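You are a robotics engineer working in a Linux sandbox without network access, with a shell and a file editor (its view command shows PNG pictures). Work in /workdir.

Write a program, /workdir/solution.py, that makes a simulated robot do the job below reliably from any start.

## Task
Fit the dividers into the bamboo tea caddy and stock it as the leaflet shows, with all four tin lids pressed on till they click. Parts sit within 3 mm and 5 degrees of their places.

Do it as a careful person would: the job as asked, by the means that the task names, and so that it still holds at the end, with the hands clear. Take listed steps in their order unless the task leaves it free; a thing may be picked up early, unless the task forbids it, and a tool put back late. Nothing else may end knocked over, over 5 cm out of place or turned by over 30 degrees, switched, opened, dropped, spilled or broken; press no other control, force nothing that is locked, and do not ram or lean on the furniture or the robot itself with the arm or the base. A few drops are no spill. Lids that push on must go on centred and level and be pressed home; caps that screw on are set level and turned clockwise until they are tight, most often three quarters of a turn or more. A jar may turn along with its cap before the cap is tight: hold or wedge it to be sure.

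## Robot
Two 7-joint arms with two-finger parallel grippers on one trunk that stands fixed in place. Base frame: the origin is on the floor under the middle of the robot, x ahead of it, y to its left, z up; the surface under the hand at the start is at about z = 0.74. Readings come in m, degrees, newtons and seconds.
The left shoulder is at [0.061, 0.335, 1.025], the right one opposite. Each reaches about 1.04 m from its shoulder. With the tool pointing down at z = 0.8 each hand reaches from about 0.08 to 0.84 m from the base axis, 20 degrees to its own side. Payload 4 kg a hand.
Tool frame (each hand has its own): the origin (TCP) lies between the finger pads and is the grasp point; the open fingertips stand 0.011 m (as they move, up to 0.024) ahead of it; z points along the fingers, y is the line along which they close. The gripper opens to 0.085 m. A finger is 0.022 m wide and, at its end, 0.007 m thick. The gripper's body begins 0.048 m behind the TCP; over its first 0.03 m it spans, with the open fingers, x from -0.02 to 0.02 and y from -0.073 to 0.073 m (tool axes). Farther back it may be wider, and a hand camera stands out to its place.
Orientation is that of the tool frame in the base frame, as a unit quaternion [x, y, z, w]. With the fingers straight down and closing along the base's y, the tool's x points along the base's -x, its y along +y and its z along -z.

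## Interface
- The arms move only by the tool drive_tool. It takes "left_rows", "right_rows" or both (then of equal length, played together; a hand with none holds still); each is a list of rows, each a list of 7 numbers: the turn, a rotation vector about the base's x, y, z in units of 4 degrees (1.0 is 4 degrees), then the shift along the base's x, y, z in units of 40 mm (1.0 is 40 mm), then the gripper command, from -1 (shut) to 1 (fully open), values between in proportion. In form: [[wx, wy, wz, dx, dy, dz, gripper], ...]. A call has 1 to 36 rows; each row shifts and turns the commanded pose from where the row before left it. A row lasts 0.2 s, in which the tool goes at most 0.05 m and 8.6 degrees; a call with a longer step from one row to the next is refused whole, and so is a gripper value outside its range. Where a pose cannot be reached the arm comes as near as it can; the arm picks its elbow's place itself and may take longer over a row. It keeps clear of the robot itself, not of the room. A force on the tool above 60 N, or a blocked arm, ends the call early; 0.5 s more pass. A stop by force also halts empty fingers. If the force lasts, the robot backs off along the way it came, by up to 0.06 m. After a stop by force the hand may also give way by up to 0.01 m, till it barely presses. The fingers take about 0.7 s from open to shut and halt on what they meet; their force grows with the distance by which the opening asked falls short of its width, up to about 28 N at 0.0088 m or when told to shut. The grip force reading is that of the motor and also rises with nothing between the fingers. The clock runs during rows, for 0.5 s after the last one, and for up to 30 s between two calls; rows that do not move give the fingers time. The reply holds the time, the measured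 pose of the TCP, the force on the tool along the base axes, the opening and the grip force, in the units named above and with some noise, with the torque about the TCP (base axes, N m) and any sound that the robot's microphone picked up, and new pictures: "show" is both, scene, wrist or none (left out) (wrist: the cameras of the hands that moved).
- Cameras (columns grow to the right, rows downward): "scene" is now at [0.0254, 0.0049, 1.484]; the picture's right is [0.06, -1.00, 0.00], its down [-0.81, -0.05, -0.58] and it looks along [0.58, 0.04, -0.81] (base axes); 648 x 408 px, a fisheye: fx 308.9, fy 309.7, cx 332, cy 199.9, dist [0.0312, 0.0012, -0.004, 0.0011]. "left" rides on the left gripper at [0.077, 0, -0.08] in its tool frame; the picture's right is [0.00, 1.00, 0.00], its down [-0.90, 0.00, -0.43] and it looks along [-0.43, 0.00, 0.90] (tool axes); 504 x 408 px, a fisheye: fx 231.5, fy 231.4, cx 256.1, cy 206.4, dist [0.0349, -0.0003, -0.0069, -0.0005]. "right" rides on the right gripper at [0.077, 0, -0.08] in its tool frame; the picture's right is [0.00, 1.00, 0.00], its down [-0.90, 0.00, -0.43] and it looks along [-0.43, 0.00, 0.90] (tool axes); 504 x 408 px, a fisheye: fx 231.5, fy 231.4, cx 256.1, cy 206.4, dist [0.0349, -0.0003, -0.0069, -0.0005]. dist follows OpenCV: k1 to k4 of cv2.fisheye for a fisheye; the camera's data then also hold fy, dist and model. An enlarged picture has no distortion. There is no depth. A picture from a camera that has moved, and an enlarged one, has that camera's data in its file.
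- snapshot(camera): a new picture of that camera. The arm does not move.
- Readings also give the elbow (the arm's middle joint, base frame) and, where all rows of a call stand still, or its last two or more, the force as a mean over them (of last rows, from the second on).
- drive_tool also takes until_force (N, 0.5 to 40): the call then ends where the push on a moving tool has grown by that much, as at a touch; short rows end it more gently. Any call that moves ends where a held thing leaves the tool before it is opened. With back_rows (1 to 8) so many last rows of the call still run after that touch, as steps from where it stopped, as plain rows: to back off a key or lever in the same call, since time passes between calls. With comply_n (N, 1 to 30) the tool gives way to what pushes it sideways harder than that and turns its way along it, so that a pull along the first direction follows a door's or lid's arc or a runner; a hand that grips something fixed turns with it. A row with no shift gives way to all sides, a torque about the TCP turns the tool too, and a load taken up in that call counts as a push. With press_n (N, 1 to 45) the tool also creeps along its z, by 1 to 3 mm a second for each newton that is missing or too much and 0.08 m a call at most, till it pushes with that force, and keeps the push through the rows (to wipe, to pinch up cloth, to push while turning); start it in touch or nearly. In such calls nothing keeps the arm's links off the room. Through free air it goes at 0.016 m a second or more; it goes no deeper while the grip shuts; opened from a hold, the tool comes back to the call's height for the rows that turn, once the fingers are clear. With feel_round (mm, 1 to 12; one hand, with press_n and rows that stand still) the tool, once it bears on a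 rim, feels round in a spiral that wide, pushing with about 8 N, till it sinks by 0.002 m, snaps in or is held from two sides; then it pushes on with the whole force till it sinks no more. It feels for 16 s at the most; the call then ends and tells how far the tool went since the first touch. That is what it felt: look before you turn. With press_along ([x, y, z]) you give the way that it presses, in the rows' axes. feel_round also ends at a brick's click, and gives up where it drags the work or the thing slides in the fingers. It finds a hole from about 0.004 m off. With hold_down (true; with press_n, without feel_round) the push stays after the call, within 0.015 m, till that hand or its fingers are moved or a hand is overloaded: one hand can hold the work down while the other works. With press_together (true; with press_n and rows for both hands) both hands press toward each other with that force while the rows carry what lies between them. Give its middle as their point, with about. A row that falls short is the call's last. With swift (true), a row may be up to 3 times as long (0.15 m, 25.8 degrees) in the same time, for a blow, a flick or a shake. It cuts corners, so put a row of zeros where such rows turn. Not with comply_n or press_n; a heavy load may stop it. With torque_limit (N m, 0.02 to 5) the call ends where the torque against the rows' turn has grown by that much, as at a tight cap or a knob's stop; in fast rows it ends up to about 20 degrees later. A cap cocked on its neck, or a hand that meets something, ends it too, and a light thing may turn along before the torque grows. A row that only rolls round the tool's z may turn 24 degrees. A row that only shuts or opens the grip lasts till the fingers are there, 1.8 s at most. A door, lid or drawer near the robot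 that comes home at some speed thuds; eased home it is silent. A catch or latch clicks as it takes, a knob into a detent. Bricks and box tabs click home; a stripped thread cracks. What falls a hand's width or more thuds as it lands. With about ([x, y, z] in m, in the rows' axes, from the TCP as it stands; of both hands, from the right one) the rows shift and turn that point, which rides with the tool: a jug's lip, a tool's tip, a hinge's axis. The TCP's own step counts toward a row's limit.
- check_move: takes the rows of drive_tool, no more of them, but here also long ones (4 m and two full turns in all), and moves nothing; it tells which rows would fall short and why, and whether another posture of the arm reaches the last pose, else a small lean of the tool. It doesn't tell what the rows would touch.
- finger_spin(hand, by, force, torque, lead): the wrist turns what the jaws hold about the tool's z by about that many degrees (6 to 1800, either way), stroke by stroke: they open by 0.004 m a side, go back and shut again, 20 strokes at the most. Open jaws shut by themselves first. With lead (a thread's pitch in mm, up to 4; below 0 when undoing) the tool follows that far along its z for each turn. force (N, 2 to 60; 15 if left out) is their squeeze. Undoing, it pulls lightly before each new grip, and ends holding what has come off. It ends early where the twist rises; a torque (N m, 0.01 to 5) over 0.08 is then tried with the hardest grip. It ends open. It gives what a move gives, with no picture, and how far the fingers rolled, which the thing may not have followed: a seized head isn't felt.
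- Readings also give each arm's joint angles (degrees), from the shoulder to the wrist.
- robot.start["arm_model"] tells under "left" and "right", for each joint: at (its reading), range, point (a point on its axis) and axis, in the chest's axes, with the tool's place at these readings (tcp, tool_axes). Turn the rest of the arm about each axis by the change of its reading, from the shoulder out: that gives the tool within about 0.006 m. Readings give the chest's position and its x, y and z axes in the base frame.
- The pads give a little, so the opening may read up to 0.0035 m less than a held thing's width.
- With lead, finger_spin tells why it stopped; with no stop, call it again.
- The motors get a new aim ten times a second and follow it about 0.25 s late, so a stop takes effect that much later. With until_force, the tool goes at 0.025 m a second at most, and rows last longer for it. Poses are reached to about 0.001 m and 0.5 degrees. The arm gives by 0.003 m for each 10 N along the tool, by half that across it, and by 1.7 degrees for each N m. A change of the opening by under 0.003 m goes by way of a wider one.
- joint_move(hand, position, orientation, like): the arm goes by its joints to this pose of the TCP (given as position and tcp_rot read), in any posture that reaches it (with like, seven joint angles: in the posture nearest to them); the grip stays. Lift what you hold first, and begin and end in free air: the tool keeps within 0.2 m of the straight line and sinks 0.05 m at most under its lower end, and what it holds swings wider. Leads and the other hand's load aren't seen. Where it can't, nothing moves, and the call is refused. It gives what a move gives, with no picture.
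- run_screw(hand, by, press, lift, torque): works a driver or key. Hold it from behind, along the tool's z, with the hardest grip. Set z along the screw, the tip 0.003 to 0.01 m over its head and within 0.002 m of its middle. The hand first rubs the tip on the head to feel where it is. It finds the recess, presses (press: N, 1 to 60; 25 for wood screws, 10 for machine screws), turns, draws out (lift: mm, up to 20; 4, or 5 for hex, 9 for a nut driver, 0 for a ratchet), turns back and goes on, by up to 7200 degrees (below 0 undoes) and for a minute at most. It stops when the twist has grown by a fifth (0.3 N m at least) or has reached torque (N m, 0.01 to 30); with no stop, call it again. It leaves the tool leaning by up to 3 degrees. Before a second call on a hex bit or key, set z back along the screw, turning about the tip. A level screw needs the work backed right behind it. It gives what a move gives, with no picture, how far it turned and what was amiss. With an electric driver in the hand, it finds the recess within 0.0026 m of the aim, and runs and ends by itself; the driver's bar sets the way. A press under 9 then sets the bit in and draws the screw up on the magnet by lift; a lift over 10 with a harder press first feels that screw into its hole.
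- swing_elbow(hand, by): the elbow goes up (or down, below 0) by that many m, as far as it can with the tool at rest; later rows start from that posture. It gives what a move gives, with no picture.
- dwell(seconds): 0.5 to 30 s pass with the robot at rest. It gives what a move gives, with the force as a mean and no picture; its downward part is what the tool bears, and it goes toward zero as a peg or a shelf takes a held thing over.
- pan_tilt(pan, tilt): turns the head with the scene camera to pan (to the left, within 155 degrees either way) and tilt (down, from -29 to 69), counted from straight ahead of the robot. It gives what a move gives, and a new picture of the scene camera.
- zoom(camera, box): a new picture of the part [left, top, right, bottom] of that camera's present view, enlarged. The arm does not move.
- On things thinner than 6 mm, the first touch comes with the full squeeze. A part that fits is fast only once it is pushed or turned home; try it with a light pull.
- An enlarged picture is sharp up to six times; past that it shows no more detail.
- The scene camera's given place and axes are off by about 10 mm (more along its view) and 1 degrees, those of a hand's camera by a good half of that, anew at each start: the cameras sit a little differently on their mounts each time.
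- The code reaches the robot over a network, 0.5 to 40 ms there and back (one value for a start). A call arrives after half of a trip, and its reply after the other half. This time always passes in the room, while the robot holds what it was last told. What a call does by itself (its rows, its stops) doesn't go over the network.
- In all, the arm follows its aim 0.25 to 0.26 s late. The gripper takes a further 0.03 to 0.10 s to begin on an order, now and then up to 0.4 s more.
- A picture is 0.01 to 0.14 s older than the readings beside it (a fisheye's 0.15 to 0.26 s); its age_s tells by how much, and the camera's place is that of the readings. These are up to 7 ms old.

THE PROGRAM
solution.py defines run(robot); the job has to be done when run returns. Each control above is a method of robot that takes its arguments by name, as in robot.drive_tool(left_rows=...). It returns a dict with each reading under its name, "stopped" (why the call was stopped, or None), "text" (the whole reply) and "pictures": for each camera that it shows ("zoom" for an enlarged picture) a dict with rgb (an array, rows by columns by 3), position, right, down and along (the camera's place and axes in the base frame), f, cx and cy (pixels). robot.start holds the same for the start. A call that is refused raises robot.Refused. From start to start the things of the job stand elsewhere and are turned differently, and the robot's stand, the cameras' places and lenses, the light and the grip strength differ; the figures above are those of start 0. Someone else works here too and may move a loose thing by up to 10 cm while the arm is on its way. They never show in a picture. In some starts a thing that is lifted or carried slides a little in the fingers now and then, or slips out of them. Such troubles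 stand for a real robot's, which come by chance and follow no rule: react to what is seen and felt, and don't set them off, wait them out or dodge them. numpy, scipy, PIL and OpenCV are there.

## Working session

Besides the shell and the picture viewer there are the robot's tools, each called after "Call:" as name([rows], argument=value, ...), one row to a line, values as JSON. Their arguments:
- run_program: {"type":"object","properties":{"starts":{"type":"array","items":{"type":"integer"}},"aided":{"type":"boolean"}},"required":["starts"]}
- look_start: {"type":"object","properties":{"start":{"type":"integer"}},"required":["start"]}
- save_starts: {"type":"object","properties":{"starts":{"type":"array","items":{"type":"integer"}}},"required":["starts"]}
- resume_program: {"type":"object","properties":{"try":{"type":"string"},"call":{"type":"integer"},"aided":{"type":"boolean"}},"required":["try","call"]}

Start 0 reads:
time_s: 0.0
left_position: [0.4289, 0.4166, 1.0634]
left_tcp_rot: [0.0, 1.0, 0.0, 0.0]
left_force: [-0.2, 0.8, -0.4]
left_moment: [-0.02, 0.04, 0.04]
left_finger_gap: 0.085
left_gripper_force: 0.0
left_joint angles: [12.1, 10.1, 30.9, 93.2, -5.3, 78.1, -160.5]
left_elbow: [0.1401, 0.318, 1.4387]
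right_position: [0.3758, -0.0182, 1.0252]
right_tcp_rot: [0.0, 1.0, 0.0, 0.0]
right_force: [-0.6, 0.4, 0.2]
right_moment: [0.02, -0.02, 0.0]
right_finger_gap: 0.0853
right_gripper_force: 0.0
right_joint angles: [42.2, 19.7, -3.2, 86.2, 1.1, 74.1, 134.5]
right_elbow: [0.1699, -0.2393, 1.4209]
chest position: [0.0, 0.0, 1.0247]
chest axes: [[1.0, 0.0004, 0.0], [-0.0004, 1.0, 0.0], [0.0, 0.0, 1.0]]
head pan, tilt: [3.4, 54.3]
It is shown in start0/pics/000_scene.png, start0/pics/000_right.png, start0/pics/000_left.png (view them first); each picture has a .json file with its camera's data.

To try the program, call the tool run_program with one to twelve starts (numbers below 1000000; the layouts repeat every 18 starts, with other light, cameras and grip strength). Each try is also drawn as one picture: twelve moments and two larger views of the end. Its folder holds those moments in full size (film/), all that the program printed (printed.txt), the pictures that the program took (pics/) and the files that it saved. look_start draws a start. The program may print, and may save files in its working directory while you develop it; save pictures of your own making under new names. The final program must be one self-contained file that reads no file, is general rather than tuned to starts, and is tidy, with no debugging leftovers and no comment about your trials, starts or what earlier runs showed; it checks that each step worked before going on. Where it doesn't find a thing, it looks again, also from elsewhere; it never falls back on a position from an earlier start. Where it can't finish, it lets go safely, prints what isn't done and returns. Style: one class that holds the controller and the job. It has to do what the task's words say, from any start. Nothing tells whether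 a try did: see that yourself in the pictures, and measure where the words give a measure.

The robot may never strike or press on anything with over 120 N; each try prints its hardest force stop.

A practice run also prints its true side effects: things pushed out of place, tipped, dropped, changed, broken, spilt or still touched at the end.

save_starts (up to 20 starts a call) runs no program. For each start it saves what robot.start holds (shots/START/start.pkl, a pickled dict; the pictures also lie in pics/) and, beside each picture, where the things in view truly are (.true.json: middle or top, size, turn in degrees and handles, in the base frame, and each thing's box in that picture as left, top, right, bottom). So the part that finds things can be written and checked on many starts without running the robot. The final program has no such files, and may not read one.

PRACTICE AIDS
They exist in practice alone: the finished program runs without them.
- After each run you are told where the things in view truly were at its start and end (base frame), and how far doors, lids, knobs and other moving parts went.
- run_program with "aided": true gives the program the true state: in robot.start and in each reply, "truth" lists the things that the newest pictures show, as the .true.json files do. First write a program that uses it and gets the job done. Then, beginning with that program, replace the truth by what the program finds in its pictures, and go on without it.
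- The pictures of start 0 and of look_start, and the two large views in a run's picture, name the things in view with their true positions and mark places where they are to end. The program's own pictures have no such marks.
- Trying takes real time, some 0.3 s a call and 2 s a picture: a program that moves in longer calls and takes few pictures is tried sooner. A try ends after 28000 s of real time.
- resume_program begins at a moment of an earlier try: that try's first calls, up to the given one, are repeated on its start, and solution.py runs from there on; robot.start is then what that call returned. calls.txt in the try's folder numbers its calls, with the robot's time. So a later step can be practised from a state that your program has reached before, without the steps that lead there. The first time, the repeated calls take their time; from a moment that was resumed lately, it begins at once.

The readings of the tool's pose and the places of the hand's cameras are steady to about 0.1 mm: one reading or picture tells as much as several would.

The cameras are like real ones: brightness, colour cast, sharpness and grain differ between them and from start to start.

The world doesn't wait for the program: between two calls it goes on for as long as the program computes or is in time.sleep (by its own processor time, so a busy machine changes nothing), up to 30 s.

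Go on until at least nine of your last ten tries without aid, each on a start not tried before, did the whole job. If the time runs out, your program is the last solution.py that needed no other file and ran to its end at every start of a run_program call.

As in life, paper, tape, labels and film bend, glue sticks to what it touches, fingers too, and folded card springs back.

```bash
cd /workdir; ls -laR . | head -60; nproc; free -g; python3 -V; pip list 2>/dev/null | head -80
```

```text
.:
total 16
drwxr-xr-x  4 agent agent 4096 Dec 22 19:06 .
drwxr-xr-x 22 root  root  4096 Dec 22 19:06 ..
drwxr-xr-x  2 agent agent 4096 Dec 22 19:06 pics
drwxr-xr-x  3 agent agent 4096 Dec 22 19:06 start0

./pics:
total 8
drwxr-xr-x 2 agent agent 4096 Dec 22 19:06 .
drwxr-xr-x 4 agent agent 4096 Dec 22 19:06 ..

./start0:
total 12
drwxr-xr-x 3 agent agent 4096 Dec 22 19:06 .
drwxr-xr-x 4 agent agent 4096 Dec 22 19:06 ..
drwxr-xr-x 2 agent agent 4096 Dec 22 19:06 pics

./start0/pics:
total 972
drwxr-xr-x 2 agent agent   4096 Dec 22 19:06 .
drwxr-xr-x 3 agent agent   4096 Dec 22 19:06 ..
-rw-r--r-- 1 agent agent    275 Jan  1  1970 000_left.json
-rw-r--r-- 1 agent agent 294126 Jan  1  1970 000_left.png
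-rw-r--r-- 1 agent agent    273 Jan  1  1970 000_right.json
-rw-r--r-- 1 agent agent 292432 Jan  1  1970 000_right.png
-rw-r--r-- 1 agent agent    270 Jan  1  1970 000_scene.json
-rw-r--r-- 1 agent agent 381372 Jan  1  1970 000_scene.png
2
               total        used        free      shared  buff/cache   available
Mem:               3           0           3           0           0           3
Swap:              0           0           0
Python 3.13.15
```

View /workdir/start0/pics/000_scene.png

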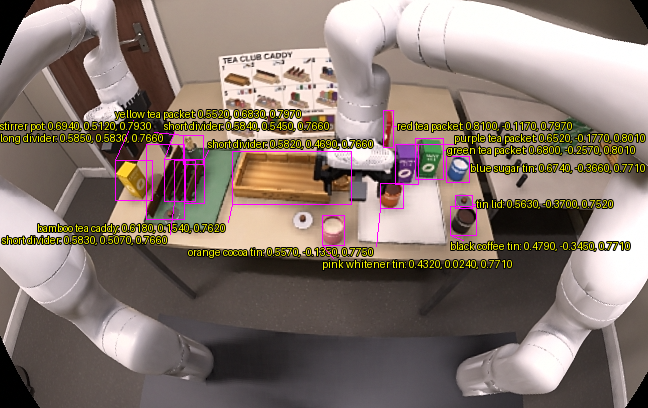

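View /workdir/start0/pics/000_right.png

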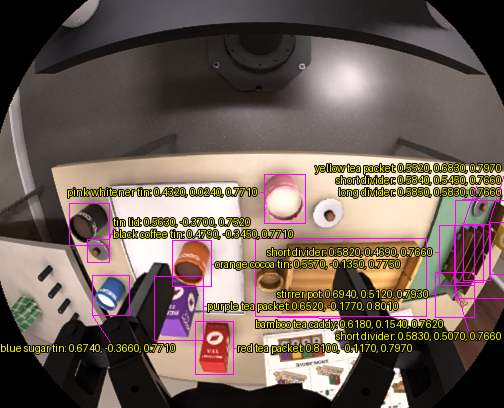

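View /workdir/start0/pics/000_left.png

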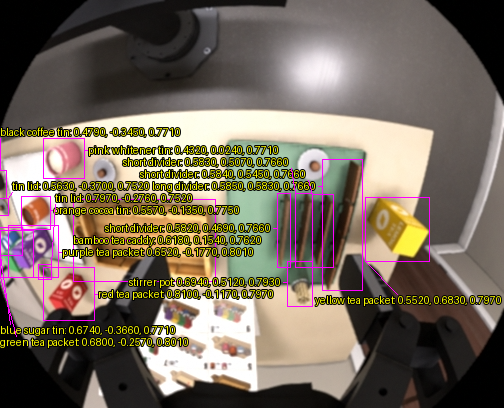

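Call:
save_starts(starts=[0,1,2,3,4,5,6,7,8,9,10,11,12,13,14,15,16,17])

```text
shots/0: start.pkl, pics/000_scene.true.json, pics/000_right.true.json, pics/000_left.true.json
shots/1: start.pkl, pics/000_scene.true.json, pics/000_right.true.json, pics/000_left.true.json
shots/2: start.pkl, pics/000_scene.true.json, pics/000_right.true.json, pics/000_left.true.json
shots/3: start.pkl, pics/000_scene.true.json, pics/000_right.true.json, pics/000_left.true.json
shots/4: start.pkl, pics/000_scene.true.json, pics/000_right.true.json, pics/000_left.true.json
shots/5: start.pkl, pics/000_scene.true.json, pics/000_right.true.json, pics/000_left.true.json
shots/6: start.pkl, pics/000_scene.true.json, pics/000_right.true.json, pics/000_left.true.json
shots/7: start.pkl, pics/000_scene.true.json, pics/000_right.true.json, pics/000_left.true.json
shots/8: start.pkl, pics/000_scene.true.json, pics/000_right.true.json, pics/000_left.true.json
shots/9: start.pkl, pics/000_scene.true.json, pics/000_right.true.json, pics/000_left.true.json
shots/10: start.pkl, pics/000_scene.true.json, pics/000_right.true.json, pics/000_left.true.json
shots/11: start.pkl, pics/000_scene.true.json, pics/000_right.true.json, pics/000_left.true.json
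shots/12: start.pkl, pics/000_scene.true.json, pics/000_right.true.json, pics/000_left.true.json
shots/13: start.pkl, pics/000_scene.true.json, pics/000_right.true.json, pics/000_left.true.json
shots/14: start.pkl, pics/000_scene.true.json, pics/000_right.true.json, pics/000_left.true.json
shots/15: start.pkl, pics/000_scene.true.json, pics/000_right.true.json, pics/000_left.true.json
shots/16: start.pkl, pics/000_scene.true.json, pics/000_right.true.json, pics/000_left.true.json
shots/17: start.pkl, pics/000_scene.true.json, pics/000_right.true.json, pics/000_left.true.json
```

```bash
cd /workdir; cat start0/pics/*.json; python3 -c "
import numpy, scipy, cv2, PIL; print(numpy.__version__, scipy.__version__, cv2.__version__, PIL.__version__)"; python3 -c "import matplotlib; print(matplotlib.__version__)"; ls -R shots | head -40
```

```text
{"position": [0.3516, 0.4166, 1.1428], "right": [-0.0018, 1.0, -0.0011], "down": [0.9022, 0.0021, 0.4314], "along": [0.4314, -0.0002, -0.9022], "f": 231.5, "cx": 256.1, "cy": 206.4, "fy": 231.4, "dist": [0.0349, -0.0003, -0.0069, -0.0005], "model": "fisheye", "age_s": 0.207}{"position": [0.2993, -0.0178, 1.1049], "right": [-0.002, 1.0, -0.0009], "down": [0.9022, 0.0022, 0.4313], "along": [0.4313, 0.0001, -0.9022], "f": 231.5, "cx": 256.1, "cy": 206.4, "fy": 231.4, "dist": [0.0349, -0.0003, -0.0069, -0.0005], "model": "fisheye", "age_s": 0.22}{"position": [0.0254, 0.0049, 1.484], "right": [0.0602, -0.9982, 0.0], "down": [-0.811, -0.0489, -0.583], "along": [0.5819, 0.0351, -0.8125], "f": 308.9, "cx": 332.0, "cy": 199.9, "fy": 309.7, "dist": [0.0312, 0.0012, -0.004, 0.0011], "model": "fisheye", "age_s": 0.245}2.3.5 1.16.1 4.12.0 12.3.0
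shots:
0
1
10
11
12
13
14
15
16
17
2
3
4
5
6
7
8
9

shots/0:
pics
start.pkl

shots/0/pics:
000_left.json
000_left.png
000_left.true.json
000_right.json
000_right.png
000_right.true.json
000_scene.json
000_scene.png
000_scene.true.json

shots/1:
pics
start.pkl

shots/1/pics:Traceback (most recent call last):
  File "<string>", line 1, in <module>
    import matplotlib; print(matplotlib.__version__)
    ^^^^^^^^^^^^^^^^^
ModuleNotFoundError: No module named 'matplotlib'
```

```bash
cd /workdir; for c in scene left right; do echo == $c; cat shots/0/pics/000_$c.true.json; echo; done; python3 -c "
import pickle
d=pickle.load(open('shots/0/start.pkl','rb'))
for k,v in d.items():
    if k!='pictures': print(k, repr(v)[:3000])
print({k:{kk:(vv.shape if hasattr(vv,'shape') else vv) for kk,vv in v.items()} for k,v in d['pictures'].items()})
"
```

```text
== scene
{"time_s": 0.0, "things": [{"name": "bamboo tea caddy", "centre": [0.618, 0.154, 0.762], "size": [0.348, 0.153, 0.044], "yaw": -91.0, "tilt": 0, "foot_top_z": [0.74, 0.784], "box": [232, 151, 351, 204]}, {"name": "long divider", "centre": [0.585, 0.583, 0.766], "size": [0.278, 0.005, 0.044], "yaw": -2.0, "tilt": 0, "foot_top_z": [0.744, 0.788], "box": [146, 144, 184, 219]}, {"name": "short divider", "centre": [0.584, 0.545, 0.766], "size": [0.005, 0.14, 0.044], "yaw": -92.0, "tilt": 0, "foot_top_z": [0.744, 0.788], "box": [164, 159, 185, 201]}, {"name": "short divider", "centre": [0.583, 0.507, 0.766], "size": [0.005, 0.14, 0.044], "yaw": -92.0, "tilt": 0, "foot_top_z": [0.744, 0.788], "box": [174, 160, 195, 201]}, {"name": "short divider", "centre": [0.582, 0.469, 0.766], "size": [0.005, 0.14, 0.044], "yaw": -92.0, "tilt": 0, "foot_top_z": [0.744, 0.788], "box": [184, 159, 204, 203]}, {"name": "black coffee tin", "centre":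 [0.479, -0.345, 0.771], "size": [0.057, 0.057, 0.062], "yaw": -95.0, "tilt": 0, "foot_top_z": [0.74, 0.802], "box": [450, 206, 476, 235]}, {"name": "blue sugar tin", "centre": [0.674, -0.366, 0.771], "size": [0.057, 0.057, 0.062], "yaw": 121.0, "tilt": 0, "foot_top_z": [0.74, 0.802], "box": [446, 156, 469, 182]}, {"name": "orange cocoa tin", "centre": [0.557, -0.135, 0.775], "size": [0.057, 0.057, 0.062], "yaw": 39.0, "tilt": 0, "foot_top_z": [0.744, 0.806], "box": [380, 183, 403, 208]}, {"name": "pink whitener tin", "centre": [0.432, 0.024, 0.771], "size": [0.057, 0.057, 0.062], "yaw": -126.0, "tilt": 0, "foot_top_z": [0.74, 0.802], "box": [322, 215, 344, 245]}, {"name": "red tea packet", "centre": [0.81, -0.117, 0.797], "size": [0.056, 0.056, 0.115], "yaw": 1.0, "tilt": 0, "foot_top_z": [0.74, 0.855], "box": [383, 110, 393, 147]}, {"name": "green tea packet", "centre": [0.68, -0.257, 0.801], "size": [0.056, 0.056, 0.115], "yaw": -90.0, "tilt": 0, "foot_top_z": [0.744, 0.859], "box": [415, 138, 443, 179]}, {"name": "yellow tea packet", "centre": [0.552, 0.683, 0.797], "size": [0.056, 0.056, 0.115], "yaw": -14.0, "tilt": 0, "foot_top_z": [0.74, 0.855], "box": [115, 160, 152, 200]}, {"name": "purple tea packet", "centre": [0.652, -0.177, 0.801], "size": [0.056, 0.056, 0.115], "yaw": -85.0, "tilt": 0, "foot_top_z": [0.744, 0.859], "box": [395, 144, 418, 184]}, {"name": "stirrer pot", "centre": [0.694, 0.512, 0.793], "size": [0.04, 0.04, 0.098], "yaw": -76.0, "tilt": 0, "foot_top_z": [0.744, 0.842], "box": [183, 135, 203, 164]}, {"name": "tin lid", "centre": [0.797, -0.276, 0.752], "size": [0.057, 0.057, 0.023], "yaw": -25.0, "tilt": 0, "foot_top_z": [0.74, 0.763]}, {"name": "tin lid", "centre": [0.563, -0.37, 0.752], "size": [0.057, 0.057, 0.023], "yaw": -179.0, "tilt": 0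, "foot_top_z": [0.74, 0.763], "box": [455, 195, 472, 208]}]}
== left
{"time_s": 0.0, "things": [{"name": "bamboo tea caddy", "centre": [0.618, 0.154, 0.762], "size": [0.348, 0.153, 0.044], "yaw": -91.0, "tilt": 0, "foot_top_z": [0.74, 0.784], "box": [73, 199, 215, 281]}, {"name": "long divider", "centre": [0.585, 0.583, 0.766], "size": [0.278, 0.005, 0.044], "yaw": -2.0, "tilt": 0, "foot_top_z": [0.744, 0.788], "box": [322, 159, 362, 290]}, {"name": "short divider", "centre": [0.584, 0.545, 0.766], "size": [0.005, 0.14, 0.044], "yaw": -92.0, "tilt": 0, "foot_top_z": [0.744, 0.788], "box": [312, 194, 333, 267]}, {"name": "short divider", "centre": [0.583, 0.507, 0.766], "size": [0.005, 0.14, 0.044], "yaw": -92.0, "tilt": 0, "foot_top_z": [0.744, 0.788], "box": [295, 193, 312, 267]}, {"name": "short divider", "centre": [0.582, 0.469, 0.766], "size": [0.005, 0.14, 0.044], "yaw": -92.0, "tilt": 0, "foot_top_z": [0.744, 0.788], "box": [277, 193, 290, 267]}, {"name": "black coffee tin", "centre": [0.479, -0.345, 0.771], "size": [0.057, 0.057, 0.062], "yaw": -95.0, "tilt": 0, "foot_top_z": [0.74, 0.802], "box": [-14, 170, 6, 198]}, {"name": "blue sugar tin", "centre": [0.674, -0.366, 0.771], "size": [0.057, 0.057, 0.062], "yaw": 121.0, "tilt": 0, "foot_top_z": [0.74, 0.802], "box": [-1, 227, 22, 255]}, {"name": "orange cocoa tin", "centre": [0.557, -0.135, 0.775], "size": [0.057, 0.057, 0.062], "yaw": 39.0, "tilt": 0, "foot_top_z": [0.744, 0.806], "box": [21, 196, 50, 229]}, {"name": "pink whitener tin", "centre": [0.432, 0.024, 0.771], "size": [0.057, 0.057, 0.062], "yaw": -126.0, "tilt": 0, "foot_top_z": [0.74, 0.802], "box": [43, 138, 84, 178]}, {"name": "red tea packet", "centre": [0.81, -0.117, 0.797], "size": [0.056, 0.056, 0.115], "yaw": 1.0, "tilt": 0, "foot_top_z": [0.74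, 0.855], "box": [43, 267, 94, 320]}, {"name": "green tea packet", "centre": [0.68, -0.257, 0.801], "size": [0.056, 0.056, 0.115], "yaw": -90.0, "tilt": 0, "foot_top_z": [0.744, 0.859], "box": [0, 230, 33, 277]}, {"name": "yellow tea packet", "centre": [0.552, 0.683, 0.797], "size": [0.056, 0.056, 0.115], "yaw": -14.0, "tilt": 0, "foot_top_z": [0.74, 0.855], "box": [365, 197, 429, 261]}, {"name": "purple tea packet", "centre": [0.652, -0.177, 0.801], "size": [0.056, 0.056, 0.115], "yaw": -85.0, "tilt": 0, "foot_top_z": [0.744, 0.859], "box": [8, 225, 58, 277]}, {"name": "stirrer pot", "centre": [0.694, 0.512, 0.793], "size": [0.04, 0.04, 0.098], "yaw": -76.0, "tilt": 0, "foot_top_z": [0.744, 0.842], "box": [287, 261, 312, 306]}, {"name": "tin lid", "centre": [0.797, -0.276, 0.752], "size": [0.057, 0.057, 0.023], "yaw": -25.0, "tilt": 0, "foot_top_z": [0.74, 0.763], "box": [38, 264, 51, 279]}, {"name": "tin lid", "centre": [0.563, -0.37, 0.752], "size": [0.057, 0.057, 0.023], "yaw": -179.0, "tilt": 0, "foot_top_z": [0.74, 0.763], "box": [-2, 198, 8, 215]}]}
== right
{"time_s": 0.0, "things": [{"name": "bamboo tea caddy", "centre": [0.618, 0.154, 0.762], "size": [0.348, 0.153, 0.044], "yaw": -91.0, "tilt": 0, "foot_top_z": [0.74, 0.784], "box": [255, 238, 426, 316]}, {"name": "long divider", "centre": [0.585, 0.583, 0.766], "size": [0.278, 0.005, 0.044], "yaw": -2.0, "tilt": 0, "foot_top_z": [0.744, 0.788], "box": [455, 200, 506, 298]}, {"name": "short divider", "centre": [0.584, 0.545, 0.766], "size": [0.005, 0.14, 0.044], "yaw": -92.0, "tilt": 0, "foot_top_z": [0.744, 0.788], "box": [463, 224, 490, 280]}, {"name": "short divider", "centre": [0.583, 0.507, 0.766], "size": [0.005, 0.14, 0.044], "yaw": -92.0, "tilt": 0, "foot_top_z": [0.744, 0.788], "box": [454, 225, 483, 282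]}, {"name": "short divider", "centre": [0.582, 0.469, 0.766], "size": [0.005, 0.14, 0.044], "yaw": -92.0, "tilt": 0, "foot_top_z": [0.744, 0.788], "box": [439, 225, 474, 285]}, {"name": "black coffee tin", "centre": [0.479, -0.345, 0.771], "size": [0.057, 0.057, 0.062], "yaw": -95.0, "tilt": 0, "foot_top_z": [0.74, 0.802], "box": [69, 203, 109, 245]}, {"name": "blue sugar tin", "centre": [0.674, -0.366, 0.771], "size": [0.057, 0.057, 0.062], "yaw": 121.0, "tilt": 0, "foot_top_z": [0.74, 0.802], "box": [92, 275, 129, 315]}, {"name": "orange cocoa tin", "centre": [0.557, -0.135, 0.775], "size": [0.057, 0.057, 0.062], "yaw": 39.0, "tilt": 0, "foot_top_z": [0.744, 0.806], "box": [172, 240, 211, 286]}, {"name": "pink whitener tin", "centre": [0.432, 0.024, 0.771], "size": [0.057, 0.057, 0.062], "yaw": -126.0, "tilt": 0, "foot_top_z": [0.74, 0.802], "box": [264, 174, 305, 223]}, {"name": "red tea packet", "centre": [0.81, -0.117, 0.797], "size": [0.056, 0.056, 0.115], "yaw": 1.0, "tilt": 0, "foot_top_z": [0.74, 0.855], "box": [195, 321, 233, 374]}, {"name": "green tea packet", "centre": [0.68, -0.257, 0.801], "size": [0.056, 0.056, 0.115], "yaw": -90.0, "tilt": 0, "foot_top_z": [0.744, 0.859]}, {"name": "yellow tea packet", "centre": [0.552, 0.683, 0.797], "size": [0.056, 0.056, 0.115], "yaw": -14.0, "tilt": 0, "foot_top_z": [0.74, 0.855], "box": [489, 222, 526, 274]}, {"name": "purple tea packet", "centre": [0.652, -0.177, 0.801], "size": [0.056, 0.056, 0.115], "yaw": -85.0, "tilt": 0, "foot_top_z": [0.744, 0.859], "box": [154, 276, 203, 340]}, {"name": "stirrer pot", "centre": [0.694, 0.512, 0.793], "size": [0.04, 0.04, 0.098], "yaw": -76.0, "tilt": 0, "foot_top_z": [0.744, 0.842], "box": [435, 272, 474, 317]}, {"name": "tin lid", "centre": [0.797, -0.276, 0.752], "size": [0.057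, 0.057, 0.023], "yaw": -25.0, "tilt": 0, "foot_top_z": [0.74, 0.763]}, {"name": "tin lid", "centre": [0.563, -0.37, 0.752], "size": [0.057, 0.057, 0.023], "yaw": -179.0, "tilt": 0, "foot_top_z": [0.74, 0.763], "box": [87, 239, 109, 262]}]}
stopped None
text 'time_s: 0.0\nleft_position: [0.4289, 0.4166, 1.0634]\nleft_tcp_rot: [0.0, 1.0, 0.0, 0.0]\nleft_force: [-0.2, 0.8, -0.4]\nleft_moment: [-0.02, 0.04, 0.04]\nleft_finger_gap: 0.085\nleft_gripper_force: 0.0\nleft_joint angles: [12.1, 10.1, 30.9, 93.2, -5.3, 78.1, -160.5]\nleft_elbow: [0.1401, 0.318, 1.4387]\nright_position: [0.3758, -0.0182, 1.0252]\nright_tcp_rot: [0.0, 1.0, 0.0, 0.0]\nright_force: [-0.6, 0.4, 0.2]\nright_moment: [0.02, -0.02, 0.0]\nright_finger_gap: 0.0853\nright_gripper_force: 0.0\nright_joint angles: [42.2, 19.7, -3.2, 86.2, 1.1, 74.1, 134.5]\nright_elbow: [0.1699, -0.2393, 1.4209]\nchest position: [0.0, 0.0, 1.0247]\nchest axes: [[1.0, 0.0004, 0.0], [-0.0004, 1.0, 0.0], [0.0, 0.0, 1.0]]\nhead pan, tilt: [3.4, 54.3]'
time_s 0.0
left_position [0.4289, 0.4166, 1.0634]
left_tcp_rot [0.0, 1.0, 0.0, 0.0]
left_force [-0.2, 0.8, -0.4]
left_moment [-0.02, 0.04, 0.04]
left_finger_gap 0.085
left_gripper_force 0.0
left_joint angles [12.1, 10.1, 30.9, 93.2, -5.3, 78.1, -160.5]
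left_elbow [0.1401, 0.318, 1.4387]
right_position [0.3758, -0.0182, 1.0252]
right_tcp_rot [0.0, 1.0, 0.0, 0.0]
right_force [-0.6, 0.4, 0.2]
right_moment [0.02, -0.02, 0.0]
right_finger_gap 0.0853
right_gripper_force 0.0
right_joint angles [42.2, 19.7, -3.2, 86.2, 1.1, 74.1, 134.5]
right_elbow [0.1699, -0.2393, 1.4209]
chest position [0.0, 0.0, 1.0247]
chest axes [[1.0, 0.0004, 0.0], [-0.0004, 1.0, 0.0], [0.0, 0.0, 1.0]]
head pan, tilt [3.4, 54.3]
arm_model {'left': {'at': [12.08, 10.15, 30.91, 93.23, -5.31, 78.09, -160.5], 'range': [[-175.0, 175.0], [-126.0, 126.0], [-175.0, 175.0], [2.0, 145.0], [-175.0, 175.0], [-117.0, 117.0], [-175.0, 175.0]], 'point': [[0.06, 0.33, -0.1284], [0.0611, 0.3353, 0.0], [0.0987, 0.3337, 0.2071], [0.137, 0.3199, 0.4136], [0.3312, 0.3821, 0.37], [0.4289, 0.4165, 0.3481], [0.429, 0.4164, 0.1807]], 'axis': [[0.0, 0.0, -1.0], [0.2094, 0.9778, 0.0], [0.1723, -0.0369, 0.9844], [-0.3148, 0.9449, 0.0905], [0.9222, 0.327, -0.2064], [-0.3342, 0.9425, -0.0001], [0.0, -0.0001, -1.0]], 'slides': [False, False, False, False, False, False, False], 'tcp': [0.429, 0.4163, 0.0386], 'tool_axes': [[-1.0, -0.0005, 0.0], [-0.0005, 1.0, -0.0001], [0.0, -0.0001, -1.0]]}, 'right': {'at': [42.18, 19.74, -3.21, 86.21, 1.13, 74.09, 134.51], 'range': [[-175.0, 175.0], [-126.0, 126.0], [-175.0, 175.0], [2.0, 145.0], [-175.0, 175.0], [-117.0, 117.0], [-175.0, 175.0]], 'point': [[0.06, -0.33, -0.1284], [0.0636, -0.334, 0.0], [0.1205, -0.291, 0.198], [0.1687, -0.2388, 0.3962], [0.3046, -0.0913, 0.3391], [0.3759, -0.0185, 0.3101], [0.3757, -0.0184, 0.1426]], 'axis': [[0.0, 0.0, 1.0], [-0.6715, 0.741, 0.0], [-0.2503, -0.2268, -0.9412], [-0.7095, 0.7045, 0.0189], [-0.6739, -0.686, 0.2742], [-0.7134, 0.7008, 0.0], [0.0, 0.0001, 1.0]], 'slides': [False, False, False, False, False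, False, False], 'tcp': [0.3757, -0.0184, 0.0006], 'tool_axes': [[-1.0, -0.0004, 0.0], [-0.0004, 1.0, -0.0001], [0.0, -0.0001, -1.0]]}}
{'scene': {'position': (3,), 'right': (3,), 'down': (3,), 'along': (3,), 'f': 308.9, 'cx': 332.0, 'cy': 199.9, 'fy': 309.7, 'dist': (4,), 'model': 'fisheye', 'age_s': 0.245, 'rgb': (408, 648, 3)}, 'right': {'position': (3,), 'right': (3,), 'down': (3,), 'along': (3,), 'f': 231.5, 'cx': 256.1, 'cy': 206.4, 'fy': 231.4, 'dist': (4,), 'model': 'fisheye', 'age_s': 0.22, 'rgb': (408, 504, 3)}, 'left': {'position': (3,), 'right': (3,), 'down': (3,), 'along': (3,), 'f': 231.5, 'cx': 256.1, 'cy': 206.4, 'fy': 231.4, 'dist': (4,), 'model': 'fisheye', 'age_s': 0.207, 'rgb': (408, 504, 3)}}
```

```bash
cd /workdir; mkdir -p tmp; cat > sheet.py <<'E'
import pickle,sys,numpy as np,cv2
from PIL import Image
for k in range(3):
    ims=[]
    for s in range(6*k,6*k+6):
        d=pickle.load(open(f'shots/{s}/start.pkl','rb'))
        im=d['pictures']['scene']['rgb'][20:320,60:600].copy()
        im=cv2.resize(im,None,fx=1.7,fy=1.7,interpolation=cv2.INTER_CUBIC)
        cv2.putText(im,str(s),(10,30),0,1,(255,255,0),2)
        ims.append(im)
    Image.fromarray(np.vstack([np.hstack(ims[i:i+2]) for i in (0,2,4)])).save(f'tmp/sheet{k}.png')
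E
python3 sheet.py
```

```text
(no output)
```

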